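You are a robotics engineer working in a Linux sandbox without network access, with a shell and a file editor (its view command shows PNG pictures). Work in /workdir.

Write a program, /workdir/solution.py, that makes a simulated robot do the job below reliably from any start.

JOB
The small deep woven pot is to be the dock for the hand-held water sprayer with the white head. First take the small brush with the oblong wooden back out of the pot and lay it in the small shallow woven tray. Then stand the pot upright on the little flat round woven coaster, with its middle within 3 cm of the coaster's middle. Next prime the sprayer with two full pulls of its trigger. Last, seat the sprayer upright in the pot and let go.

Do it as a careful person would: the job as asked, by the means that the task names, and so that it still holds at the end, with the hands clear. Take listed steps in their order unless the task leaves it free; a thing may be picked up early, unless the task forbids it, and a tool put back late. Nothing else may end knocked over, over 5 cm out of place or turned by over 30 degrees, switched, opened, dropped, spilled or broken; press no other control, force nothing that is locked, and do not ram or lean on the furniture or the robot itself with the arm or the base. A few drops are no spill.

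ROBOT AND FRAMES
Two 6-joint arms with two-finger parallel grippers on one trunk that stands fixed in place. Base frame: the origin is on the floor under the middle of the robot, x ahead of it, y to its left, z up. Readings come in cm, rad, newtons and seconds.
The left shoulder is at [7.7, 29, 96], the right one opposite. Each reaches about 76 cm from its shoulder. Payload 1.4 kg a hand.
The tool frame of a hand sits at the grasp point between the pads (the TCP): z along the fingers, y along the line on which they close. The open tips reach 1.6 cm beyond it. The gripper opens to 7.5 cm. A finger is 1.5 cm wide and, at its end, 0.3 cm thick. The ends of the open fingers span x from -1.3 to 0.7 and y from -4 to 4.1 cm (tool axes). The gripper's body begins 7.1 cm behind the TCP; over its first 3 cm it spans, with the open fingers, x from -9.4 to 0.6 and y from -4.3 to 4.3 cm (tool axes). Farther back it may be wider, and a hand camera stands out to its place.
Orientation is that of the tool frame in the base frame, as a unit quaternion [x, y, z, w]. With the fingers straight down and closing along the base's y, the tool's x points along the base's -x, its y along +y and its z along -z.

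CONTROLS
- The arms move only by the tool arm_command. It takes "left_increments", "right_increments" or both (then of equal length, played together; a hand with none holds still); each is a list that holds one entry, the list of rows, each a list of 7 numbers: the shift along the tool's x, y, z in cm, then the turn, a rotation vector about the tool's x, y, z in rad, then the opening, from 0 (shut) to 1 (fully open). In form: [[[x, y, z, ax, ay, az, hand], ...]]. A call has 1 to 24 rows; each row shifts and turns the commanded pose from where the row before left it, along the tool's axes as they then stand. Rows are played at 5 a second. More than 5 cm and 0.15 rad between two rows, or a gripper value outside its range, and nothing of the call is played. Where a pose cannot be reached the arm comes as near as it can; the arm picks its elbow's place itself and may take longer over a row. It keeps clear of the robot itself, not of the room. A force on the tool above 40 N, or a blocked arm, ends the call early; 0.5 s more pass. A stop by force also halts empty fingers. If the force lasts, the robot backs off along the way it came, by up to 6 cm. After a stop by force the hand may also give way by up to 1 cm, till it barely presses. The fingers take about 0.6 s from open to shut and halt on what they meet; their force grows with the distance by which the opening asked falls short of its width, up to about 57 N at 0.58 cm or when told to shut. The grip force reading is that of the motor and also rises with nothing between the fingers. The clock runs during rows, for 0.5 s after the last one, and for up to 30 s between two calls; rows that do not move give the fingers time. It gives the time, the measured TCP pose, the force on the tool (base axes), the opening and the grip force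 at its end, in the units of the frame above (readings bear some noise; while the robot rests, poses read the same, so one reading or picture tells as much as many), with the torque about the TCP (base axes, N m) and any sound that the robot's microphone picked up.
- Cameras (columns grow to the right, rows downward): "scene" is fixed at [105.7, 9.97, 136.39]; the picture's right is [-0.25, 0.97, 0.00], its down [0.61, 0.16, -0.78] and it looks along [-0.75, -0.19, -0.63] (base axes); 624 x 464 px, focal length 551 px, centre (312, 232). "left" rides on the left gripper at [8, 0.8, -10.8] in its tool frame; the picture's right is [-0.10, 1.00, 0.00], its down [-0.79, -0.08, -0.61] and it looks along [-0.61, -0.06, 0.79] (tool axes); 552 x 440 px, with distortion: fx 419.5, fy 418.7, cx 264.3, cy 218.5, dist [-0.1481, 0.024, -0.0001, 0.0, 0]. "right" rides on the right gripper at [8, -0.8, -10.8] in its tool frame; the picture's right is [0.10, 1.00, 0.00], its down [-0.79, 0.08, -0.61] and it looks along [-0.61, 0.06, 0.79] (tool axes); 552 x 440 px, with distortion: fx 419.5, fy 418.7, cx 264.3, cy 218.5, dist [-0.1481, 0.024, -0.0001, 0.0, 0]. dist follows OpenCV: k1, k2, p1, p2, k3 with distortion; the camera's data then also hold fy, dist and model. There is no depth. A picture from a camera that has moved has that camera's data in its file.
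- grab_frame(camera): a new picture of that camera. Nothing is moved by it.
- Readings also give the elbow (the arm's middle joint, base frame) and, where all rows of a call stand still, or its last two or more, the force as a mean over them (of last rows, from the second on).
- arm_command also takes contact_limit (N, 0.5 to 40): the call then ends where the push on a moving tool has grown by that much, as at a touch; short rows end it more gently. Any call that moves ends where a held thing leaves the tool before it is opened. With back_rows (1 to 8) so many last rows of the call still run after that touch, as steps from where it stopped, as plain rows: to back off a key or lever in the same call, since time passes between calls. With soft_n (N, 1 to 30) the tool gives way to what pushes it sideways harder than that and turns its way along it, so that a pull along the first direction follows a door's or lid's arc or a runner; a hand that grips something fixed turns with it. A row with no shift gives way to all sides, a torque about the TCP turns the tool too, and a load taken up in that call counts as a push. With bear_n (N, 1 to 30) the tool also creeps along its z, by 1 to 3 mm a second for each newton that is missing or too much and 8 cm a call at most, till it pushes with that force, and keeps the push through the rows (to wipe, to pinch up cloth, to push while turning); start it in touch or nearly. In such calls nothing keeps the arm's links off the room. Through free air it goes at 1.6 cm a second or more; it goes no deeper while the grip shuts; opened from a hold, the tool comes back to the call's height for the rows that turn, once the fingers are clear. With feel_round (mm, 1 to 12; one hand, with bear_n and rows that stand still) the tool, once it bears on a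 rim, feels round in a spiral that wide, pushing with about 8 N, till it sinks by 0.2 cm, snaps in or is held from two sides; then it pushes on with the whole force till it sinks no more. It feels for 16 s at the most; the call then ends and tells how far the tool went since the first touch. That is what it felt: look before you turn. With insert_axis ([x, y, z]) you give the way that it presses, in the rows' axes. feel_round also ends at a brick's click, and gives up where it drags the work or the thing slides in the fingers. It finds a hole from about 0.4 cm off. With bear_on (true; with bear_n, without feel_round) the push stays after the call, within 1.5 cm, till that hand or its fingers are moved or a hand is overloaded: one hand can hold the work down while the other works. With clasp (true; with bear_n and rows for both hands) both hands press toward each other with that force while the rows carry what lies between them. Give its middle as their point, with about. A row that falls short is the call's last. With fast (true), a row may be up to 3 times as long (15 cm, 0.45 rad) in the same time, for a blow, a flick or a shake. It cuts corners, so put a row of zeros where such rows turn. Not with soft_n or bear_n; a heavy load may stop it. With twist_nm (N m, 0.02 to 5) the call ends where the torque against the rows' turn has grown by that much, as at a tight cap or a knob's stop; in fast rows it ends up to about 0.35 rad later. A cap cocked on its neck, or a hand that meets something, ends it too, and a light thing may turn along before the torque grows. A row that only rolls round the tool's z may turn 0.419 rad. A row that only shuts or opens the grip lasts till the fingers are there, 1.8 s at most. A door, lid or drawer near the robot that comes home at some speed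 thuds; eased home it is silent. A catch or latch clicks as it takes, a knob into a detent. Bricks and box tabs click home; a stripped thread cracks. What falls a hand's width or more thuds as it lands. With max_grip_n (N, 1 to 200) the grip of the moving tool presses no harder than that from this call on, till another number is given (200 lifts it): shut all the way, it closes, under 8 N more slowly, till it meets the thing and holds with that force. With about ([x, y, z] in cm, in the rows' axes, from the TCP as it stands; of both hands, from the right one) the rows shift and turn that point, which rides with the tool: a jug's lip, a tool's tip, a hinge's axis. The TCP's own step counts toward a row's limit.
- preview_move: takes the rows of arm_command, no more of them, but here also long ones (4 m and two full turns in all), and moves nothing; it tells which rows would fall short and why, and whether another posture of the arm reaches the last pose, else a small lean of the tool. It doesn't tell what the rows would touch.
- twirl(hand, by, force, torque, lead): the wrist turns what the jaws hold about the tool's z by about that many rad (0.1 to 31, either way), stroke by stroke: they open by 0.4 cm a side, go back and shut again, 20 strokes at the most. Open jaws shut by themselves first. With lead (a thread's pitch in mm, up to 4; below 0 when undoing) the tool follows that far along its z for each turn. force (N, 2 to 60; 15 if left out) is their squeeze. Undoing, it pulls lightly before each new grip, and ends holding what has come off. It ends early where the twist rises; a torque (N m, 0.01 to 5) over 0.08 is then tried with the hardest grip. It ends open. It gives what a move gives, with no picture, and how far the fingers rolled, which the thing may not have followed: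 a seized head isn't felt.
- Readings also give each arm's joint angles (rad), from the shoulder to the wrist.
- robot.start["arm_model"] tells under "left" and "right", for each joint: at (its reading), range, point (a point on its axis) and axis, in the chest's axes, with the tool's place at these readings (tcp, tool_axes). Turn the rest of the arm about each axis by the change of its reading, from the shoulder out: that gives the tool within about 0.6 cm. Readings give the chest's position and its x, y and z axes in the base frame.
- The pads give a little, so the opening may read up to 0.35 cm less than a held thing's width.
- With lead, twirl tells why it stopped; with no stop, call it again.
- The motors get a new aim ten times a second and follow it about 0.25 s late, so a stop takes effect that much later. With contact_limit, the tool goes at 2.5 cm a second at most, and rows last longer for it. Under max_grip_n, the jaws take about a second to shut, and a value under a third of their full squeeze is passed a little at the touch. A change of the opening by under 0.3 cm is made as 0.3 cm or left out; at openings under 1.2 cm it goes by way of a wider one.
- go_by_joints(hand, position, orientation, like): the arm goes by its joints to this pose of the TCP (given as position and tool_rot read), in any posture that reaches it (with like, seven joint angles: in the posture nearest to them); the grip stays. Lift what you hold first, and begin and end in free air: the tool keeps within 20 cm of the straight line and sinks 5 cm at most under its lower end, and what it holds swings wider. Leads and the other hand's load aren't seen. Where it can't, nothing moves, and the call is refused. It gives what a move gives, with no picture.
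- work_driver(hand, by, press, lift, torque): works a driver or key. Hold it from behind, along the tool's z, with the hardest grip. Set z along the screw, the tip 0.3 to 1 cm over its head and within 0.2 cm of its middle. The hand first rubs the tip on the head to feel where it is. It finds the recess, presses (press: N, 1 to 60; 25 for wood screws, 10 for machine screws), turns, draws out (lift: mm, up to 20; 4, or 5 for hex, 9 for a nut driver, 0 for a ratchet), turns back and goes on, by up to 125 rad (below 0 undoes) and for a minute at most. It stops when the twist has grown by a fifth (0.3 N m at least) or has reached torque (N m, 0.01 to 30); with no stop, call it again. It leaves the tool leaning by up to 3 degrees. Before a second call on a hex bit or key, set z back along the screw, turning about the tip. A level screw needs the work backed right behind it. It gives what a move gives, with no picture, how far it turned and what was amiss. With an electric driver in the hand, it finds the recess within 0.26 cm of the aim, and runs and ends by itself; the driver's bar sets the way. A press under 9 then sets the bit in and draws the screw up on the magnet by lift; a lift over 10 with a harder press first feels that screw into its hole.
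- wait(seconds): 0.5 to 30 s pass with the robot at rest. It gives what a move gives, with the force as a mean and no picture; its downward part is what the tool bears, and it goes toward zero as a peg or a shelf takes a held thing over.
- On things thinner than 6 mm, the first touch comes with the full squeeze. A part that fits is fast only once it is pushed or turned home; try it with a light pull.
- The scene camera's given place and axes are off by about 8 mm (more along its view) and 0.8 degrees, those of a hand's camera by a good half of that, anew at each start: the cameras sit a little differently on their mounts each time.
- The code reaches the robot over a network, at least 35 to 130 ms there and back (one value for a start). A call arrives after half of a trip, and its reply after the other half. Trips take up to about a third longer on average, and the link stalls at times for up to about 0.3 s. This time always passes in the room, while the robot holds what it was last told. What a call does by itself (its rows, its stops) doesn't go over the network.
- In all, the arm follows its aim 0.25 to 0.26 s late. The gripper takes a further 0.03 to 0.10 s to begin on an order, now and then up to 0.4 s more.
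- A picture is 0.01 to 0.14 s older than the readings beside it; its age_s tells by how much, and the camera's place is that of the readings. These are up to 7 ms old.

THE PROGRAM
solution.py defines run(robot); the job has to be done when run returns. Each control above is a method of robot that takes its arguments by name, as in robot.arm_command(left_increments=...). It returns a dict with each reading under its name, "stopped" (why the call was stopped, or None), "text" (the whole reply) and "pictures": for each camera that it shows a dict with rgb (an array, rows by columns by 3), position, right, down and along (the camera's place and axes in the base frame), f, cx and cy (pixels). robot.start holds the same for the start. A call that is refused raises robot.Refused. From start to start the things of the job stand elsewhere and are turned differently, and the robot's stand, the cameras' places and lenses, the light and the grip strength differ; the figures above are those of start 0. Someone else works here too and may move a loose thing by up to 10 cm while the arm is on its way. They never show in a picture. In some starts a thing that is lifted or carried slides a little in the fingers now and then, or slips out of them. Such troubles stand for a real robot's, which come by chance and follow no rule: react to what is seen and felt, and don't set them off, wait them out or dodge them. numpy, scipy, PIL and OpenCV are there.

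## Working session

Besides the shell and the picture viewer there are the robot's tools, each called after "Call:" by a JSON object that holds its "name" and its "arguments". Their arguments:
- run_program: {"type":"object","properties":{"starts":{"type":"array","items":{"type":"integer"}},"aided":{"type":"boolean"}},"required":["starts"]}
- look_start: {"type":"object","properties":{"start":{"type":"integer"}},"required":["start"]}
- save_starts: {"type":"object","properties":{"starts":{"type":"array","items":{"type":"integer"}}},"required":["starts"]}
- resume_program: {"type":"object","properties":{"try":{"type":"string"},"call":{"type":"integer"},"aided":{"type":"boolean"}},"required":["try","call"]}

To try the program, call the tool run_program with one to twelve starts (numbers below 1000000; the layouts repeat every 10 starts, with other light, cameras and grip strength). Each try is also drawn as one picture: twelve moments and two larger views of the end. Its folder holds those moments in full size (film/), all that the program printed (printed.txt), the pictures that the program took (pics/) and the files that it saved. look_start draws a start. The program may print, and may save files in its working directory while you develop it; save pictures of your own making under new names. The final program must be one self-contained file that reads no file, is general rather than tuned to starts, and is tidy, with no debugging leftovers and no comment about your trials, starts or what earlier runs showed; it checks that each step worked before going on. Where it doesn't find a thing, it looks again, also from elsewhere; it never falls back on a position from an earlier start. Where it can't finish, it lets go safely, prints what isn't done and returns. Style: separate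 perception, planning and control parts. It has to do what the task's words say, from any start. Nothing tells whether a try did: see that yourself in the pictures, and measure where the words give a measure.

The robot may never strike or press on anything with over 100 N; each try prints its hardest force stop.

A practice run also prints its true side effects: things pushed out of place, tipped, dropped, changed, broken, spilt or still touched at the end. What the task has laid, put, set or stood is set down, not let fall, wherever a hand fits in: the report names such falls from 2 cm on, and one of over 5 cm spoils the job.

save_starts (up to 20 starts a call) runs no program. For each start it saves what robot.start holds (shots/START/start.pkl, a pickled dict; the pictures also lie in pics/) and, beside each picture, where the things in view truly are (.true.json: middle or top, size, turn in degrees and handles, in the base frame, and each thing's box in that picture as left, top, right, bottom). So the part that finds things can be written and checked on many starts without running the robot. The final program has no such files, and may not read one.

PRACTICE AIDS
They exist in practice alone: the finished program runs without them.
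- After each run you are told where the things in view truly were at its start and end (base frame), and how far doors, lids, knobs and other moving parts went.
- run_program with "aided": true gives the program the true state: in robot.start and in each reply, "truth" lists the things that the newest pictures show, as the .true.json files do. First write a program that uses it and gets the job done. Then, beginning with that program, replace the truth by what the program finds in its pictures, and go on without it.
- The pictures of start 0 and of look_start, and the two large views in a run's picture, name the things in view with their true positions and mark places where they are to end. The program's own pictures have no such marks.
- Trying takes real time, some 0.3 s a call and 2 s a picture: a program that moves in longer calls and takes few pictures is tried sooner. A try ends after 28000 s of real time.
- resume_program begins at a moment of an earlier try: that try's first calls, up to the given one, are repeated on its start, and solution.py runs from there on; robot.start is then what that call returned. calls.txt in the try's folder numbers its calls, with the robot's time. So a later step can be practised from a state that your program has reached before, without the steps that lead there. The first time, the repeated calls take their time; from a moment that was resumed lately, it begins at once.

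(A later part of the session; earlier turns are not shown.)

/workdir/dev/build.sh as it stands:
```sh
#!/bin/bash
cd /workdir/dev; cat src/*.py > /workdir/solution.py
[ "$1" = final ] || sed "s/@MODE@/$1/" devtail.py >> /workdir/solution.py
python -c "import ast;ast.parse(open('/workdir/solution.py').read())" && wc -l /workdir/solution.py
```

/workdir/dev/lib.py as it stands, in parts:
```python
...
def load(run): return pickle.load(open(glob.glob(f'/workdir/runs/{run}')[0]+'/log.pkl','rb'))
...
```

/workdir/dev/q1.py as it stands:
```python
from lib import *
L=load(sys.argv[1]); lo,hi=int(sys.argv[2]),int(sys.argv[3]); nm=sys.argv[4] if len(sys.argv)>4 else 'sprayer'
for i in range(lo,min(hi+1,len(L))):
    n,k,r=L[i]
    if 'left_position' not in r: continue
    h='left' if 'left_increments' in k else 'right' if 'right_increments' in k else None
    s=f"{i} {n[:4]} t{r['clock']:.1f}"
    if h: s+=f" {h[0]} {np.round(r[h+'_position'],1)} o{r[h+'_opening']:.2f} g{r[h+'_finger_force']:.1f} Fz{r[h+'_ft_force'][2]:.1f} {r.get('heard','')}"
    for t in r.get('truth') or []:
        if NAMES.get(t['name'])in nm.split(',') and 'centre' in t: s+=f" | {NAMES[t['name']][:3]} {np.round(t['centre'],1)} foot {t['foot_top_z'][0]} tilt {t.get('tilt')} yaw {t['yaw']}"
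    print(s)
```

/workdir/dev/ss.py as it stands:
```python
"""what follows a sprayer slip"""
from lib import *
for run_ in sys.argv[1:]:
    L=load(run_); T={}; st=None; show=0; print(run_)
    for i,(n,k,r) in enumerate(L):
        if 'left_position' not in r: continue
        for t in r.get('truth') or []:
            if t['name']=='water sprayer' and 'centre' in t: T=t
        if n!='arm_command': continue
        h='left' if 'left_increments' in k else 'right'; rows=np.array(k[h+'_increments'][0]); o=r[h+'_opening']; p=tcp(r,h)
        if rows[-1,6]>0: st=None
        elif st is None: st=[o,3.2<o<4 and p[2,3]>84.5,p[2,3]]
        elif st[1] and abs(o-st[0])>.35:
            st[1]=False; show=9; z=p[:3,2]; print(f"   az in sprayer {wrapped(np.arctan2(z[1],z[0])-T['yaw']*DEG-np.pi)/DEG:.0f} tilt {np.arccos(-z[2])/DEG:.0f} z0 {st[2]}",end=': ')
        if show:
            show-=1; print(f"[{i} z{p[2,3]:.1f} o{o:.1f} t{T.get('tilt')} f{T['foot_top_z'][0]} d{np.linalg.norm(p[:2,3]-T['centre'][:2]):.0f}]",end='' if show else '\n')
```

Call:
{"name": "run_program", "arguments": {"starts": [277,305,306,307,308,309,157,119], "aided": true}}

```text
start 277: the program ran to its end; ended at 246 s after 168 calls; force stops 0; side effects: none; picture: runs/030_start277/film.png
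truly, at the start (base frame, cm): small bristle brush middle [52.0, -3.9, 74.1], turned -90.0 degrees; small woven tray middle [44.3, -23.5, 73.1], turned 112.0 degrees; woven pot middle [52.0, -3.9, 75.0], turned -90.0 degrees; woven coaster middle [72.4, 0.2, 72.2], turned -27.0 degrees; trigger of the sprayer middle [65.0, 16.0, 89.1], turned to -0.0 degrees (shut 0.0, open 20.0); water sprayer middle [65.0, 12.1, 79.8], turned -90.0 degrees; woven pot top [52.0, -3.9, 72.3], turned -90.0 degrees; spray head of the water sprayer middle [65.0, 13.8, 83.1], turned -90.0 degrees
truly, at the end (base frame, cm): small bristle brush middle [45.0, -23.3, 74.1], turned -130.0 degrees; small woven tray middle [44.3, -23.5, 73.1], turned 112.0 degrees; woven pot middle [72.2, 0.6, 75.3], turned -102.0 degrees; water sprayer middle [72.7, 0.9, 80.6], turned -139.0 degrees; woven pot top [72.2, 0.6, 72.7], turned -102.0 degrees; peeled vine middle [35.6, 47.6, 72.1]; short piece of vine middle [39.2, 50.3, 72.1]; whole vine middle [50.1, 41.3, 72.4]; whole vine middle [51.2, 42.0, 72.4]; lid middle [51.0, -59.0, 83.9], turned -90.0 degrees; whole vine middle [41.3, 56.3, 72.4]; whole vine middle [51.1, 50.9, 72.4]; wood varnish tin middle [51.0, -59.0, 77.8], turned -90.0 degrees; long whole vine middle [35.3, 67.5, 72.2]; whole vine middle [45.0, 66.3, 72.7]
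truly, parts that move: trigger of the sprayer turns from 0 (shut) to 20 (open) degrees: -0 at the start, -0 to 20 on the way, -0 at the end
The job is done.

start 305: the program ran to its end; ended at 280 s after 198 calls; force stops 0; side effects: none; picture: runs/030_start305/film.png
truly, at the start (base frame, cm): small bristle brush middle [47.0, 16.5, 74.1], turned -90.0 degrees; small woven tray middle [43.3, -13.7, 73.1], turned -148.0 degrees; woven pot middle [47.0, 16.5, 75.0], turned -90.0 degrees; woven coaster middle [68.6, 13.4, 72.2], turned -164.0 degrees; trigger of the sprayer middle [60.0, 36.4, 89.1], turned to -0.0 degrees (shut 0.0, open 20.0); water sprayer middle [60.0, 32.5, 79.8], turned -90.0 degrees; woven pot top [47.0, 16.5, 72.3], turned -90.0 degrees; spray head of the water sprayer middle [60.0, 34.2, 83.1], turned -90.0 degrees; whole vine middle [45.1, 51.3, 72.4]; whole vine middle [46.2, 52.0, 72.4]; peeled vine middle [30.6, 57.5, 72.1]
truly, at the end (base frame, cm): small bristle brush middle [42.8, -13.5, 74.2], turned 158.0 degrees; small woven tray middle [43.3, -13.7, 73.1], turned -147.0 degrees; woven pot middle [69.3, 13.2, 75.3], turned -101.0 degrees; woven coaster middle [68.6, 13.4, 72.2], turned -164.0 degrees; trigger of the sprayer middle [74.0, 13.3, 89.9], turned to -0.0 degrees (shut 0.0, open 20.0); water sprayer middle [70.1, 12.6, 80.6], turned -170.0 degrees; whole vine middle [45.1, 51.3, 72.4]; peeled vine middle [30.6, 57.5, 72.1]; whole vine middle [46.2, 52.0, 72.4]; whole vine middle [46.2, 60.9, 72.4]; whole vine middle [36.3, 66.3, 72.4]; paint brush middle [66.0, -21.5, 72.8], turned 85.0 degrees
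truly, parts that move: trigger of the sprayer turns from 0 (shut) to 20 (open) degrees: -0 at the start, -0 to 20 on the way, -0 at the end
Trying to lay the brush in the tray: the brush has slipped
Trying to seat the sprayer in the pot: the sprayer has slipped
The job is done.

start 306: the program ran to its end; ended at 232 s after 157 calls; force stops 0; side effects: none; picture: runs/030_start306/film.png
truly, at the start (base frame, cm): small bristle brush middle [54.6, -9.0, 74.1], turned -90.0 degrees; small woven tray middle [59.3, -30.2, 73.1], turned -170.0 degrees; woven pot middle [54.6, -9.0, 75.0], turned -90.0 degrees; woven coaster middle [74.1, -5.2, 72.2], turned -151.0 degrees; trigger of the sprayer middle [67.6, 10.9, 89.1], turned to -0.0 degrees (shut 0.0, open 20.0); water sprayer middle [67.6, 7.0, 79.8], turned -90.0 degrees; woven pot top [54.6, -9.0, 72.3], turned -90.0 degrees; spray head of the water sprayer middle [67.6, 8.7, 83.1], turned -90.0 degrees
truly, at the end (base frame, cm): small bristle brush middle [59.9, -30.1, 74.1], turned -150.0 degrees; small woven tray middle [59.3, -30.2, 73.1], turned -170.0 degrees; woven pot middle [74.4, -4.9, 75.3], turned -74.0 degrees; water sprayer middle [75.1, -4.6, 80.6], turned -139.0 degrees; woven pot top [74.4, -4.9, 72.7], turned -74.0 degrees; peeled vine middle [30.6, 47.5, 72.1]; whole vine middle [45.1, 41.3, 72.4]; whole vine middle [46.2, 42.0, 72.4]; lid middle [46.0, -59.0, 83.9], turned -90.0 degrees; whole vine middle [36.3, 56.3, 72.4]; whole vine middle [46.2, 50.9, 72.4]; wood varnish tin middle [46.0, -59.0, 77.8], turned -90.0 degrees; whole vine middle [40.0, 66.3, 72.7]; long whole vine middle [30.3, 67.5, 72.2]
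truly, parts that move: trigger of the sprayer turns from 0 (shut) to 20 (open) degrees: -0 at the start, -0 to 20 on the way, -0 at the end
The job is done.

start 307: the program ran to its end; ended at 225 s after 150 calls; force stops 0; side effects: none; picture: runs/030_start307/film.png
truly, at the start (base frame, cm): small bristle brush middle [52.0, -3.9, 74.1], turned -90.0 degrees; small woven tray middle [44.3, -23.5, 73.1], turned 112.0 degrees; woven pot middle [52.0, -3.9, 75.0], turned -90.0 degrees; woven coaster middle [72.4, 0.2, 72.2], turned -27.0 degrees; trigger of the sprayer middle [65.0, 16.0, 89.1], turned to -0.0 degrees (shut 0.0, open 20.0); water sprayer middle [65.0, 12.1, 79.8], turned -90.0 degrees; woven pot top [52.0, -3.9, 72.3], turned -90.0 degrees; spray head of the water sprayer middle [65.0, 13.8, 83.1], turned -90.0 degrees; whole vine middle [50.1, 41.3, 72.4]
truly, at the end (base frame, cm): small bristle brush middle [44.0, -23.6, 74.1], turned -120.0 degrees; small woven tray middle [44.3, -23.5, 73.1], turned 112.0 degrees; woven pot middle [72.2, 0.3, 75.3], turned -63.0 degrees; trigger of the sprayer middle [76.7, 2.8, 89.9], turned to -0.0 degrees (shut 0.0, open 20.0); water sprayer middle [73.7, 0.3, 80.6], turned -140.0 degrees; peeled vine middle [35.6, 47.6, 72.1]; whole vine middle [50.1, 41.3, 72.4]; whole vine middle [51.2, 42.0, 72.4]; lid middle [51.0, -59.0, 83.9], turned -90.0 degrees; whole vine middle [41.3, 56.3, 72.4]; whole vine middle [51.1, 50.9, 72.4]; wood varnish tin middle [51.0, -59.0, 77.8], turned -90.0 degrees; long whole vine middle [35.3, 67.5, 72.2]; whole vine middle [45.0, 66.3, 72.7]
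truly, parts that move: trigger of the sprayer turns from 0 (shut) to 20 (open) degrees: -0 at the start, -0 to 20 on the way, -0 at the end
The job is done.

start 308: the program ran to its end; ended at 200 s after 130 calls; force stops 0; side effects: none; picture: runs/030_start308/film.png
truly, at the start (base frame, cm): small bristle brush middle [47.0, 1.9, 74.1], turned -90.0 degrees; small woven tray middle [43.6, -22.7, 73.1], turned -8.0 degrees; woven pot middle [47.0, 1.9, 75.0], turned -90.0 degrees; woven coaster middle [66.3, 2.2, 72.2], turned -152.0 degrees; trigger of the sprayer middle [60.0, 21.8, 89.1], turned to -0.0 degrees (shut 0.0, open 20.0); water sprayer middle [60.0, 17.9, 79.8], turned -90.0 degrees; woven pot top [47.0, 1.9, 72.3], turned -90.0 degrees; spray head of the water sprayer middle [60.0, 19.6, 83.1], turned -90.0 degrees
truly, at the end (base frame, cm): small bristle brush middle [43.9, -22.9, 74.1], turned -119.0 degrees; small woven tray middle [43.6, -22.7, 73.1], turned -8.0 degrees; woven pot middle [67.2, 2.4, 75.3], turned -106.0 degrees; woven coaster middle [66.3, 2.2, 72.2], turned -152.0 degrees; trigger of the sprayer middle [70.1, 6.3, 89.9], turned to -0.0 degrees (shut 0.0, open 20.0); water sprayer middle [68.2, 2.8, 80.6], turned -119.0 degrees; lid middle [46.0, -54.0, 83.9], turned -90.0 degrees; peeled vine middle [30.6, 52.6, 72.1]; whole vine middle [45.1, 46.3, 72.4]; wood varnish tin middle [46.0, -54.0, 77.8], turned -90.0 degrees; whole vine middle [46.2, 47.0, 72.4]; whole vine middle [46.1, 55.9, 72.4]; whole vine middle [36.3, 61.3, 72.4]; paint brush middle [66.0, -36.1, 72.8], turned 85.0 degrees
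truly, parts that move: trigger of the sprayer turns from 0 (shut) to 20 (open) degrees: -0 at the start, -0 to 20 on the way, -0 at the end
The job is done.

start 309: the program ran to its end; ended at 196 s after 132 calls; force stops 0; side effects: none; picture: runs/030_start309/film.png
truly, at the start (base frame, cm): small bristle brush middle [47.0, -0.6, 74.1], turned -90.0 degrees; small woven tray middle [46.9, -31.9, 73.1], turned -36.0 degrees; woven pot middle [47.0, -0.6, 75.0], turned -90.0 degrees; woven coaster middle [64.7, -1.4, 72.2], turned 11.0 degrees; trigger of the sprayer middle [60.0, 19.3, 89.1], turned to -0.0 degrees (shut 0.0, open 20.0); water sprayer middle [60.0, 15.4, 79.8], turned -90.0 degrees; woven pot top [47.0, -0.6, 72.3], turned -90.0 degrees; spray head of the water sprayer middle [60.0, 17.1, 83.1], turned -90.0 degrees
truly, at the end (base frame, cm): small bristle brush middle [47.1, -32.1, 74.1], turned -140.0 degrees; small woven tray middle [46.9, -31.9, 73.1], turned -36.0 degrees; woven pot middle [65.3, -1.1, 75.3], turned -118.0 degrees; woven coaster middle [64.7, -1.4, 72.2], turned 11.0 degrees; trigger of the sprayer middle [68.2, 2.4, 89.9], turned to -0.0 degrees (shut 0.0, open 20.0); water sprayer middle [66.3, -1.0, 80.6], turned -119.0 degrees; peeled vine middle [30.6, 47.5, 72.1]; whole vine middle [45.1, 41.3, 72.4]; whole vine middle [46.2, 42.0, 72.4]; lid middle [46.0, -59.0, 83.9], turned -90.0 degrees; whole vine middle [36.3, 56.3, 72.4]; whole vine middle [46.2, 50.9, 72.4]; wood varnish tin middle [46.0, -59.0, 77.8], turned -90.0 degrees; whole vine middle [40.0, 66.3, 72.7]; long whole vine middle [30.3, 67.5, 72.2]; paint brush middle [66.0, -38.6, 72.8], turned 85.0 degrees
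truly, parts that move: trigger of the sprayer turns from 0 (shut) to 20 (open) degrees: -0 at the start, -0 to 20 on the way, -0 at the end
The job is done.

start 157: the program ran to its end; ended at 224 s after 149 calls; force stops 0; side effects: none; picture: runs/030_start157/film.png
truly, at the start (base frame, cm): small bristle brush middle [52.0, -3.9, 74.1], turned -90.0 degrees; small woven tray middle [44.3, -23.5, 73.1], turned 112.0 degrees; woven pot middle [52.0, -3.9, 75.0], turned -90.0 degrees; woven coaster middle [72.4, 0.2, 72.2], turned -28.0 degrees; trigger of the sprayer middle [65.0, 16.0, 89.1], turned to -0.0 degrees (shut 0.0, open 20.0); water sprayer middle [65.0, 12.1, 79.8], turned -90.0 degrees; woven pot top [52.0, -3.9, 72.3], turned -90.0 degrees; spray head of the water sprayer middle [65.0, 13.8, 83.1], turned -90.0 degrees
truly, at the end (base frame, cm): small bristle brush middle [44.3, -23.5, 74.1], turned -129.0 degrees; small woven tray middle [44.3, -23.5, 73.1], turned 112.0 degrees; woven pot middle [72.6, 0.4, 75.3], turned -58.0 degrees; trigger of the sprayer middle [76.9, 3.2, 89.9], turned to -0.0 degrees (shut 0.0, open 20.0); water sprayer middle [73.9, 0.7, 80.6], turned -140.0 degrees; peeled vine middle [35.6, 47.5, 72.1]; whole vine middle [50.1, 41.3, 72.4]; whole vine middle [51.2, 42.0, 72.4]; lid middle [51.0, -59.0, 83.9], turned -90.0 degrees; whole vine middle [41.3, 56.3, 72.4]; whole vine middle [51.2, 50.9, 72.4]; wood varnish tin middle [51.0, -59.0, 77.8], turned -90.0 degrees; long whole vine middle [35.3, 67.5, 72.2]; whole vine middle [45.0, 66.3, 72.7]
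truly, parts that move: trigger of the sprayer turns from 0 (shut) to 20 (open) degrees: -0 at the start, -0 to 20 on the way, -0 at the end
The job is done.

start 119: the program ran to its end; ended at 219 s after 150 calls; force stops 0; side effects: none; picture: runs/030_start119/film.png
truly, at the start (base frame, cm): small bristle brush middle [47.0, -0.6, 74.1], turned -90.0 degrees; small woven tray middle [46.9, -31.9, 73.1], turned -36.0 degrees; woven pot middle [47.0, -0.6, 75.0], turned -90.0 degrees; woven coaster middle [64.7, -1.4, 72.2], turned 11.0 degrees; trigger of the sprayer middle [60.0, 19.3, 89.1], turned to -0.0 degrees (shut 0.0, open 20.0); water sprayer middle [60.0, 15.4, 79.8], turned -90.0 degrees; woven pot top [47.0, -0.6, 72.3], turned -90.0 degrees; spray head of the water sprayer middle [60.0, 17.1, 83.1], turned -90.0 degrees; whole vine middle [45.1, 41.3, 72.4]; whole vine middle [46.2, 42.0, 72.4]; peeled vine middle [30.6, 47.5, 72.1]
truly, at the end (base frame, cm): small bristle brush middle [47.1, -31.9, 74.1], turned -140.0 degrees; small woven tray middle [46.9, -31.9, 73.1], turned -36.0 degrees; woven pot middle [65.3, -1.0, 75.3], turned -120.0 degrees; woven coaster middle [64.7, -1.4, 72.2], turned 11.0 degrees; trigger of the sprayer middle [68.9, 1.9, 89.9], turned to -0.0 degrees (shut 0.0, open 20.0); water sprayer middle [65.9, -0.7, 80.6], turned -139.0 degrees; peeled vine middle [30.6, 47.5, 72.1]; whole vine middle [45.1, 41.3, 72.4]; whole vine middle [46.2, 42.0, 72.4]; lid middle [46.0, -59.0, 83.9], turned -90.0 degrees; whole vine middle [46.2, 50.9, 72.4]; wood varnish tin middle [46.0, -59.0, 77.8], turned -90.0 degrees; long whole vine middle [30.3, 67.5, 72.2]; paint brush middle [66.0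, -38.6, 72.8], turned 85.0 degrees
truly, parts that move: trigger of the sprayer turns from 0 (shut) to 20 (open) degrees: -0 at the start, -0 to 20 on the way, -0 at the end
The job is done.
```

```bash
cd /workdir/dev; python hz.py 030 2>&1 | tail -40; python q1.py 030_start307 94 125 sprayer 2>&1 | tail -32; python ss.py 030_start305
```

```text
030_start119 151 calls
030_start157 150 calls
030_start277 169 calls
030_start305 199 calls 
   16 stopped in row 4 (left hand): the held thing left the tool; the comman 
   16 brush (was held) moved [-0.1  0.2 -2.1] since 15 tilt 1->90 yaw -90.0->-97.0 hand 9 
   75 pot in hand [ 0.8 -0.1  0.7] tilt 1->4 o0.45 foot 72.6 
   151 stopped in row 5 (left hand): the held thing left the tool; the comman 
   151 sprayer in hand [ 4.   0.9 -0.6] tilt 0->1 o2.2 foot 72.0
030_start306 158 calls 
   24 brush in hand [ 0.  -0.3 -0.1] tilt 0->7 o3.52 foot 76.5
030_start307 151 calls
030_start308 131 calls
030_start309 133 calls
94 arm_ t140.7 l [49.7 29.5 94.5] o7.50 g0.0 Fz0.1  | spr [64.8 13.3 79.8] foot 72.0 tilt 0 yaw -90.0
95 arm_ t144.2 l [29.6 34.5 96.8] o7.50 g0.1 Fz-3.6  | spr [64.8 13.3 79.8] foot 72.0 tilt 0 yaw -90.0
96 arm_ t148.6 r [ 57.  -22.5  93.5] o4.39 g0.1 Fz0.3  | spr [64.8 13.3 79.8] foot 72.0 tilt 0 yaw -90.0
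97 arm_ t152.5 r [59.7  5.5 87.9] o4.39 g0.2 Fz3.0  | spr [64.8 13.3 79.8] foot 72.0 tilt 0 yaw -90.0
98 arm_ t153.7 r [59.7  5.5 88. ] o6.50 g0.1 Fz2.4  | spr [64.8 13.3 79.8] foot 72.0 tilt 0 yaw -90.0
101 arm_ t157.1 r [61.4  8.5 88.2] o6.50 g0.0 Fz3.0  | spr [64.8 13.3 79.8] foot 72.0 tilt 0 yaw -90.0
103 arm_ t159.1 r [62.4 10.6 88.2] o6.50 g0.0 Fz2.9  | spr [64.8 13.3 79.8] foot 72.0 tilt 0 yaw -90.0
105 arm_ t161.6 r [64.  13.2 87.9] o6.50 g0.1 Fz2.9  | spr [64.8 13.3 79.8] foot 72.0 tilt 0 yaw -90.0
106 arm_ t164.2 r [64.  13.3 87.8] o3.58 g21.5 Fz3.9  | spr [64.8 13.3 79.8] foot 72.0 tilt 0 yaw -90.0
107 arm_ t166.2 r [64.  13.5 88. ] o3.58 g21.8 Fz-2.4  | spr [64.7 13.4 79.8] foot 72.0 tilt 0 yaw -105.0
108 arm_ t168.0 r [63.8 13.8 87.9] o3.58 g21.4 Fz2.9  | spr [64.3 13.7 79.8] foot 72.0 tilt 0 yaw -119.0
109 arm_ t169.6 r [63.8 13.7 87.8] o6.50 g0.1 Fz2.8  | spr [64.2 13.7 79.8] foot 72.0 tilt 0 yaw -119.0
110 arm_ t171.0 r [62.9 13.2 87.5] o6.50 g0.0 Fz-0.7  | spr [64.2 13.7 79.8] foot 72.0 tilt 0 yaw -119.0
111 arm_ t172.2 r [60.7 11.8 88. ] o6.50 g0.1 Fz-4.2  | spr [64.2 13.7 79.8] foot 72.0 tilt 0 yaw -119.0
112 arm_ t173.3 r [58.3 10.8 87.8] o6.50 g0.2 Fz-3.4  | spr [64.2 13.7 79.8] foot 72.0 tilt 0 yaw -119.0
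113 arm_ t174.5 r [55.8  9.2 88. ] o6.50 g0.0 Fz-2.4  | spr [64.2 13.7 79.8] foot 72.0 tilt 0 yaw -119.0
115 arm_ t177.2 r [59.1  6.1 88.3] o6.50 g0.0 Fz2.9  | spr [64.2 13.7 79.8] foot 72.0 tilt 0 yaw -119.0
116 arm_ t178.2 r [59.2  6.1 88.3] o6.50 g0.2 Fz1.8  | spr [64.2 13.7 79.8] foot 72.0 tilt 0 yaw -119.0
119 arm_ t181.4 r [60.8  8.9 88.1] o6.50 g0.1 Fz2.1  | spr [64.2 13.7 79.8] foot 72.0 tilt 0 yaw -119.0
121 arm_ t183.5 r [61.9 11.  88. ] o6.50 g0.0 Fz3.5  | spr [64.2 13.7 79.8] foot 72.0 tilt 0 yaw -119.0
123 arm_ t186.3 r [63.5 13.8 88.1] o6.50 g0.0 Fz2.9  | spr [64.2 13.7 79.8] foot 72.0 tilt 0 yaw -119.0
124 arm_ t188.8 r [63.5 13.8 88. ] o3.58 g23.3 Fz1.8  | spr [64.2 13.7 79.8] foot 72.0 tilt 0 yaw -119.0
125 arm_ t190.8 r [63.5 13.8 90.2] o3.58 g22.1 Fz-5.3  | spr [64.1 13.7 81.7] foot 73.8 tilt 1 yaw -119.0
030_start305
   az in sprayer -1 tilt 91 z0 86.85: [151 z90.9 o2.2 t1 f72.0 d1][152 z90.9 o2.2 t1 f72.0 d1][153 z90.9 o2.2 t1 f72.0 d1][154 z90.9 o2.2 t1 f72.0 d1][155 z90.9 o6.5 t0 f72.0 d1][156 z89.4 o6.5 t0 f72.0 d1][157 z89.3 o6.5 t0 f72.0 d2][158 z89.3 o6.5 t0 f72.0 d5][159 z89.4 o6.5 t0 f72.0 d7]
```

```bash
cd /workdir/dev; python - <<'E' 2>&1 | tail -30
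from lib import *
L=load('029_start291')
for i,(n,k,r) in enumerate(L):
    if n=='arm_command' and 105<i<150:
        h='left' if 'left_increments' in k else 'right'; rows=np.array(k[h+'_increments'][0])
        if len(rows)==8 and abs(rows[:,:6]).max()<1e-6:
            print(i,h,rows[-1,6],r[h+'_opening'],r[h+'_finger_force'],r.get('heard'),r['stopped'],[{a:b for a,b in t.items() if a not in('name','size')} for t in r['truth'] if t['name'].startswith(('trigger','water'))])
E
python rp.py 029_start291 -v -t -r 100,135 2>&1 | cut -c1-250 | tail -50
```

```text
110 left 0.0 6.72 31.1 None None [{'centre': [51.2, 20.8, 89.2], 'handles': [[51.2, 21.4, 88.7]], 'moves': 'turns', 'axis': [-1.0, 0.0, 0.0], 'pivot': [51.2, 20.3, 91.7], 'now': -0.0, 'shut_open': [0.0, 20.0]}, {'centre': [51.1, 16.9, 79.8], 'yaw': -90.0, 'tilt': 1, 'foot_top_z': [72.0, 87.7]}]
111 left 1.0 7.5 0.1 None None [{'centre': [51.1, 20.9, 89.1], 'handles': [[51.1, 21.6, 88.6]], 'moves': 'turns', 'axis': [-1.0, 0.0, 0.0], 'pivot': [51.1, 20.5, 91.6], 'now': -0.0, 'shut_open': [0.0, 20.0]}, {'centre': [51.1, 17.0, 79.8], 'yaw': -90.0, 'tilt': 0, 'foot_top_z': [72.0, 87.6]}]
130 right 0.0 5.3 26.3 click None [{'centre': [51.2, 20.2, 89.1], 'handles': [[51.3, 20.6, 88.4]], 'moves': 'turns', 'axis': [-1.0, 0.06, 0.0], 'pivot': [51.3, 20.6, 91.6], 'now': 20.0, 'shut_open': [0.0, 20.0]}, {'centre': [51.0, 17.1, 79.8], 'yaw': -93.0, 'tilt': 0, 'foot_top_z': [72.0, 87.6]}]
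131 right 1.0 7.5 0.1 None None [{'centre': [51.2, 21.0, 89.1], 'handles': [[51.2, 21.7, 88.6]], 'moves': 'turns', 'axis': [-1.0, 0.05, 0.0], 'pivot': [51.2, 20.6, 91.6], 'now': -0.0, 'shut_open': [0.0, 20.0]}, {'centre': [51.0, 17.1, 79.8], 'yaw': -93.0, 'tilt': 0, 'foot_top_z': [72.0, 87.6]}]
133 right 0.0 5.34 26.0 click None [{'centre': [51.2, 20.4, 89.1], 'handles': [[51.2, 20.8, 88.4]], 'moves': 'turns', 'axis': [-1.0, 0.06, 0.0], 'pivot': [51.2, 20.8, 91.6], 'now': 20.0, 'shut_open': [0.0, 20.0]}, {'centre': [51.0, 17.4, 79.8], 'yaw': -93.0, 'tilt': 0, 'foot_top_z': [72.0, 87.6]}]
134 right 1.0 7.5 0.1 None None [{'centre': [51.2, 21.3, 89.1], 'handles': [[51.3, 21.9, 88.6]], 'moves': 'turns', 'axis': [-1.0, 0.06, 0.0], 'pivot': [51.2, 20.8, 91.6], 'now': -0.0, 'shut_open': [0.0, 20.0]}, {'centre': [51.0, 17.3, 79.8], 'yaw': -93.0, 'tilt': 0, 'foot_top_z': [72.0, 87.6]}]
[made brush slip at call 20 ]
Trying to lay the brush in the tray: the brush has slipped
100 l reach/set_opening n2 at[42.4 19.1 88.6] m[-0. -0. -0.] 0d o7.50 F[1 0 2]   
101 l close_in/settle n1 at[42.  19.3 88. ] m[ 0.  -0.1 -0.2] 1d o7.50 F[ 0 -1  3]   
     102s: tra 57/0.95, pot 60/1.00, bru 58/1.00, spr 133/0.90 103l: spr 127/0.77 || tra(0.6,-0.1) pot(1.0,0.1) bru(0.6,-0.1,-0d,t-90) spr(0.6,0.1,-3d)
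        left in sprayer: [ 1.9  9.  14.3] az -91 tilt 76 roll 1
104 l close_in/settle n3 at[45.4 18.6 88.9] m[-0.1  0.1  0.1] 1d o7.50 F[-2  2  1]   
     105l: spr 109/0.74 || spr(0.5,0.1,-2d)
        left in sprayer: [ 1.6  5.5 15.2] az -90 tilt 78 roll -0
106 l close_in/settle n2 at[47.  18.2 88.5] m[-0.3 -0.  -0.1] 1d o7.50 F[-4  1  2]   
     107l: spr 100/0.78 || spr(0.5,0.1,-2d)
        left in sprayer: [ 1.2  3.9 14.9] az -91 tilt 77 roll 0
108 l close_in/settle n1 at[47.3 18.3 88.6] m[-0.  -0.  -0.3] 1d o7.50 F[-1 -1  1]   
109 l close_in/settle n4 at[50.5 18.1 88.8] m[0.2 0.1 0.5] 1d o7.50 F[-3 -1  2]   
110 l prime/set_opening n8 at[50.6 18.1 88.8] m[ 0.1 -0.   0. ] 0d o6.72 F[-2  1  2]   
111 l prime/set_opening n8 at[50.6 18.1 88.8] m[-0.  -0.1  0. ] 0d o7.50 F[-1  1  2]   
112 l prime n1 at[50.3 18.6 88.4] m[ 0.1 -0.1 -0.7] 1d o7.50 F[ 2 -2 -4]   
Trying to prime the sprayer: the trigger was not pulled all the way
113 l let_go/leave n3 at[47.4 18.9 88.7] m[0.  0.3 0. ] 1d o7.50 F[ 2 -1  2]   
114 l let_go/leave n3 at[44.4 19.  88.3] m[-0.  -0.1 -0.1] 0d o7.50 F[ 2 -1  0]   
115 l let_go/leave n3 at[41.5 19.3 88.4] m[-0.   0.1 -0.1] 0d o7.50 F[ 2  1 -1]   
     116s: tra 58/0.97, pot 60/1.00, bru 58/1.00, spr 136/0.94 || tra(0.6,-0.0) pot(0.9,0.1) bru(0.6,-0.1,-0d,t-90) spr(0.5,0.2,-3d)
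117 l watch/go n18 at[42.3 26.  93.5] m[-0.2 -0.1  0.1] 1d o7.50 F[ 4 -1 -2]   
118 l watch/go n15 at[30.2 34.4 96.6] m[-0.1  0.  -0.2] 0d o7.50 F[ 2 -1  1]   
119 r reach/go n18 at[ 45.7 -24.8  92. ] m[-0.3  0.1  0.3] 1d o4.37 F[2 0 1]   
120 r reach/go n18 at[41.8  5.4 91.4] m[ 0.2 -0.1  0. ] 0d o4.37 F[ 0 -3  3]   
121 r reach/go n15 at[42.  19.  86.2] m[-0.1  0.3  0.5] 1d o4.37 F[-4 -8  2]   
122 r reach/set_opening n2 at[42.  19.  86.2] m[-0. -0. -0.] 0d o7.46 F[-3 -6  1]   
     123s: tra 58/0.97, pot 60/1.00, bru 58/1.00, spr 134/0.91 124r: spr 117/0.73 || tra(0.7,0.1) pot(1.0,0.3) bru(0.7,0.0,-1d,t-90) spr(0.9,0.2,-2d)
        right in sprayer: [ 1.7 10.6 14.4] az -91 tilt 83 roll -1
125 r close_in/settle n4 at[46.8 18.4 86.8] m[ 0.   0.  -0.1] 0d o7.46 F[-2 -3  2]   
     126r: spr 113/0.72 || spr(1.0,0.2,-1d)
        right in sprayer: [ 1.5  5.9 15. ] az -91 tilt 84 roll 1
127 r close_in/settle n2 at[49.1 18.  86.8] m[ 0.1 -0.1  0.1] 0d o7.46 F[-2 -4  2]   
     128r: spr 88/0.66 || spr(1.0,0.2,-0d)
        right in sprayer: [ 1.3  3.5 15. ] az -91 tilt 84 roll 0
129 r close_in/settle n7 at[52.1 18.1 86.5] m[-0.1  0.3  0. ] 1d o7.46 F[-3 -2  0]   
130 r prime/set_opening n8 at[52.1 17.7 86.4] m[ 0.  -0.3 -0.1] 2d o5.30 F[ 0 -1  2]   click
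131 r prime/set_opening n8 at[52.1 18.  86.4] m[ 0.   0.2 -0. ] 1d o7.50 F[-3 -5  2]   
132 r prime n4 at[52.  18.4 86.7] m[ 0.2 -0.1  0.1] 0d o7.50 F[-4 -6  1]   
133 r prime/set_opening n8 at[52.  18.2 86.7] m[-0.  -0.3 -0. ] 1d o5.34 F[-1 -2  2]   click
134 r prime/set_opening n8 at[52.  18.4 86.8] m[0.  0.2 0.1] 1d o7.50 F[-4 -6  1]   
135 r prime n4 at[52.2 18.9 86.6] m[ 0.  -0.1  0. ] 0d o7.50 F[-5 -6  2]   
```

```bash
cd /workdir/dev; (python hz.py 01; python hz.py 02; python hz.py 03) 2>&1 | awk '/_start/{r=$1;next} /moved/ && !/was held/ && $NF>13 {print r,$0}' | cut -c1-150 | head -60
```

```text
010_start119    109 pot moved [ 1.6 -3.1  0. ] since 108 tilt 0->0 yaw -107.0->-102.0 hand 23 
010_start119    110 pot moved [ 2.7 -4.2 -0.1] since 109 tilt 0->2 yaw -102.0->-94.0 hand 23 
010_start119    112 pot moved [ 2.6 -2.3 -0.1] since 111 tilt 2->0 yaw -93.0->-102.0 hand 26 
010_start119    179 pot moved [-1.6  0.2  0.1] since 178 tilt 0->0 yaw -102.0->-106.0 hand 20 
010_start119    180 pot moved [-4.7  2.   0. ] since 179 tilt 0->0 yaw -106.0->-111.0 hand 22 
010_start119    180 coaster moved [-2.  2.  0.] since 179 tilt 0->0 yaw 11.0->0.0 hand 25 
010_start119    181 pot moved [-3.7  2.3  0. ] since 180 tilt 0->0 yaw -111.0->-114.0 hand 18
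011_start119    140 sprayer moved [-2.   1.  -0.5] since 138 tilt 14->0 yaw -92.0->-100.0 hand 24
012_start135    165 sprayer moved [ 0.3 -2.  -0.4] since 161 tilt 12->0 yaw -100.0->-98.0 hand 25 
012_start136    20 tray moved [-6.7 -2.2  0. ] since 19 tilt 0->0 yaw -170.0->-171.0 hand 16 
014_start144    20 brush moved [ 1.4  0.3 -1.1] since 19 tilt 81->77 yaw -97.0->-87.0 hand 15 
015_start142    133 sprayer moved [-1.8  4.5  0. ] since 132 tilt 90->90 yaw -68.0->-68.0 hand 29
020_start186    54 coaster moved [5.5 1.2 0. ] since 53 tilt 0->0 yaw -150.0->-148.0 hand 16 
020_start186    55 coaster moved [3.7 0.9 0. ] since 54 tilt 0->0 yaw -148.0->-151.0 hand 16
```

```bash
cd /workdir; cat runs/012_start136/printed.txt | head; cat runs/020_start186/printed.txt | head -8; cd dev; python q1.py 012_start136 17 23 brush tray 2>&1 | tail; python q1.py 029_start291 17 23 brush tray 2>&1 | tail;  python q1.py 020_start186 51 57 pot coaster 2>&1 | tail
```

```text
[made brush slip at call 19 ]
Trying to lay the brush in the tray: the brush has slipped
Trying to lay the brush in the tray: the right arm was stopped in row 1 (right hand): the force on the tool passed its limit at 40 N (the readings are from after the stop); the commanded pose is now the measured one
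Trying to lay the brush in the tray: can't find the brush
Trying to lay the brush in the tray: can't find the brush
Trying to lay the brush in the tray: can't find the brush
Trying to lay the brush in the tray: the brush is not where it was
The job is done.
Trying to stand the pot on the coaster: the pot can't be put down there
Not done: stand the pot on the coaster; prime the sprayer; seat the sprayer in the pot; check the result
17 arm_ t28.6 r [54.7 -9.  83.1] o3.52 g49.9 Fz-0.8  | bru [54.5 -9.9 82.3] foot 80.6 tilt 0 yaw -92.0
18 arm_ t30.2 r [ 56.  -14.8  83. ] o3.52 g50.2 Fz-1.7  | bru [ 55.6 -15.5  82.2] foot 80.4 tilt 1 yaw -108.0
19 arm_ t31.9 r [ 57.4 -19.7  81.8] o4.03 g0.1 Fz0.7  | bru [ 57.4 -17.6  73.8] foot 72.0 tilt 90 yaw -173.0
20 arm_ t33.5 r [ 57.4 -19.8  81.8] o0.00 g36.3 Fz1.0  | bru [ 57.4 -17.6  73.8] foot 72.0 tilt 90 yaw -173.0
21 arm_ t34.8 r [ 57.4 -19.8  81.8] o0.00 g36.7 Fz1.3  | bru [ 57.4 -17.6  73.8] foot 72.0 tilt 90 yaw -173.0
22 arm_ t36.2 r [ 57.4 -19.8  81.8] o0.00 g35.4 Fz1.2  | bru [ 57.4 -17.6  73.8] foot 72.0 tilt 90 yaw -173.0
23 arm_ t38.0 r [ 57.4 -19.8  81.8] o5.98 g0.1 Fz0.1  | bru [ 57.4 -17.6  73.8] foot 72.0 tilt 90 yaw -173.0
17 arm_ t26.4 r [38.4 -3.5 82.8] o3.54 g52.8 Fz-1.0  | bru [37.7 -3.3 82.3] foot 80.6 tilt 0 yaw -98.0
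18 arm_ t28.0 r [38.7 -9.6 82.7] o3.54 g53.0 Fz-0.9  | bru [38.1 -9.4 82.3] foot 80.5 tilt 0 yaw -109.0
19 arm_ t29.6 r [ 38.8 -13.9  79.6] o3.54 g53.1 Fz1.9  | bru [ 38.3 -13.8  79.2] foot 77.5 tilt 1 yaw -118.0
20 arm_ t31.1 r [ 38.6 -19.9  79.2] o4.13 g0.0 Fz-1.8  | bru [ 36.4 -17.4  73.8] foot 72.0 tilt 90 yaw -123.0
21 arm_ t32.9 r [ 38.6 -19.9  79.2] o0.00 g27.8 Fz-0.5  | bru [ 36.4 -17.4  73.8] foot 72.0 tilt 90 yaw -123.0
22 arm_ t34.8 r [ 38.6 -19.9  79.2] o5.98 g0.1 Fz-0.6  | bru [ 36.4 -17.4  73.8] foot 72.0 tilt 90 yaw -123.0
23 arm_ t36.2 r [ 38.7 -19.8  80.8] o5.98 g0.1 Fz-1.8  | bru [ 36.4 -17.4  73.8] foot 72.0 tilt 90 yaw -123.0
51 arm_ t70.0 r [51.8 -3.2 80. ] o0.66 g50.1 Fz-4.5  | pot [54.6 -8.9 76.6] foot 73.2 tilt 3 yaw -88.0
52 arm_ t71.8 r [56.4 -2.3 81. ] o0.66 g49.8 Fz2.7  | pot [59.3 -7.5 77.6] foot 74.2 tilt 4 yaw -85.0
53 arm_ t73.5 r [61.5 -1.6 80.6] o0.39 g51.0 Fz2.0  | pot [65.2 -6.5 75.6] foot 71.8 tilt 8 yaw -74.0
54 arm_ t75.1 r [66.8 -1.1 80.7] o0.39 g50.2 Fz3.2  | pot [70.8 -5.8 75.6] foot 71.8 tilt 8 yaw -71.0
55 arm_ t76.3 r [70.4 -0.2 80.6] o0.39 g50.3 Fz3.0  | pot [74.4 -4.8 75.6] foot 71.8 tilt 7 yaw -69.0
```

View /workdir/runs/029_start291/film.png

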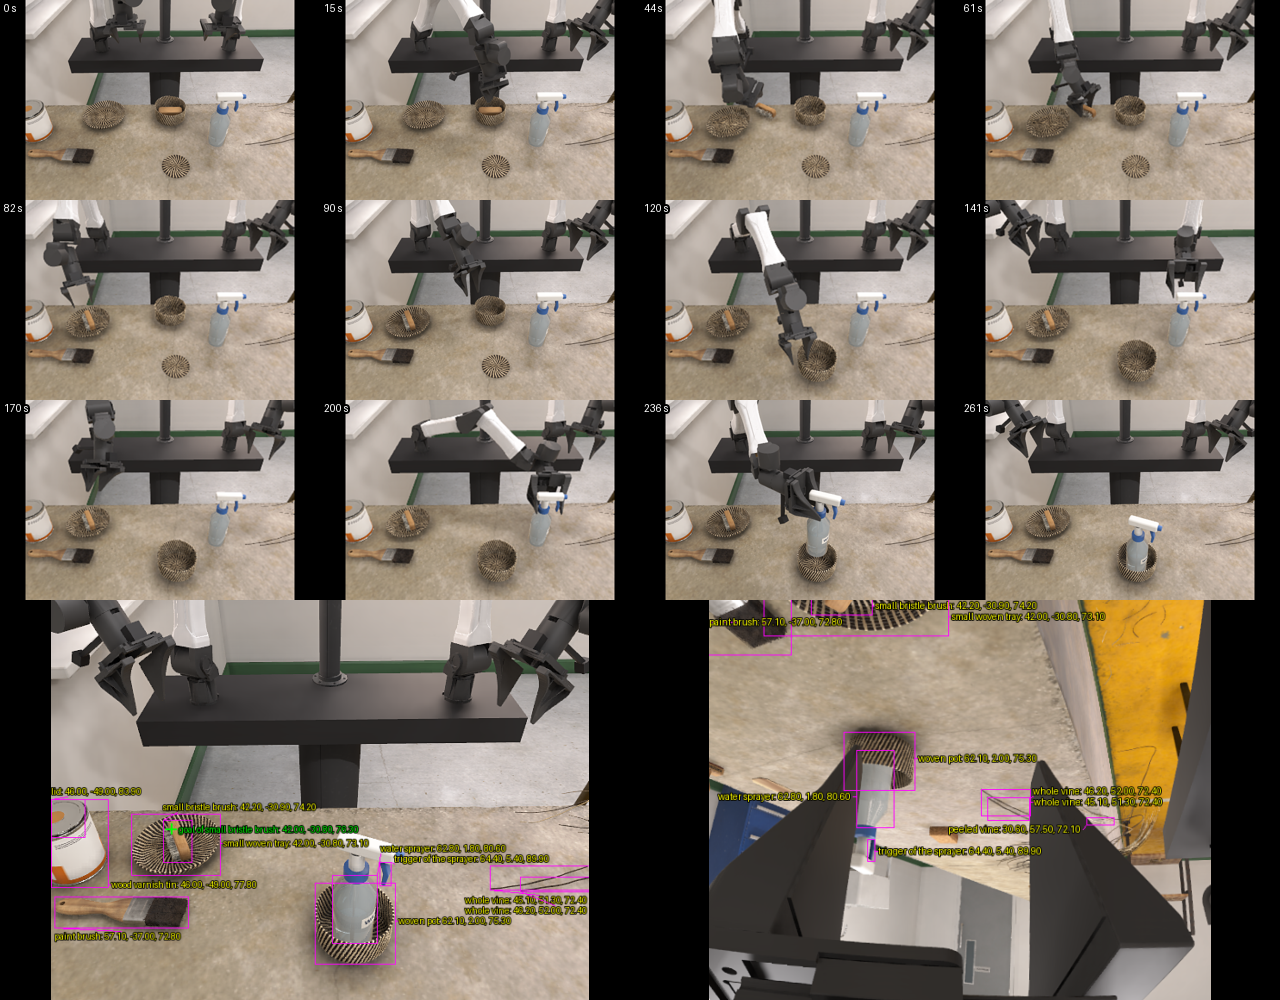

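```bash
cd /workdir/dev; ./build.sh move
```

```text
1633 /workdir/solution.py
```

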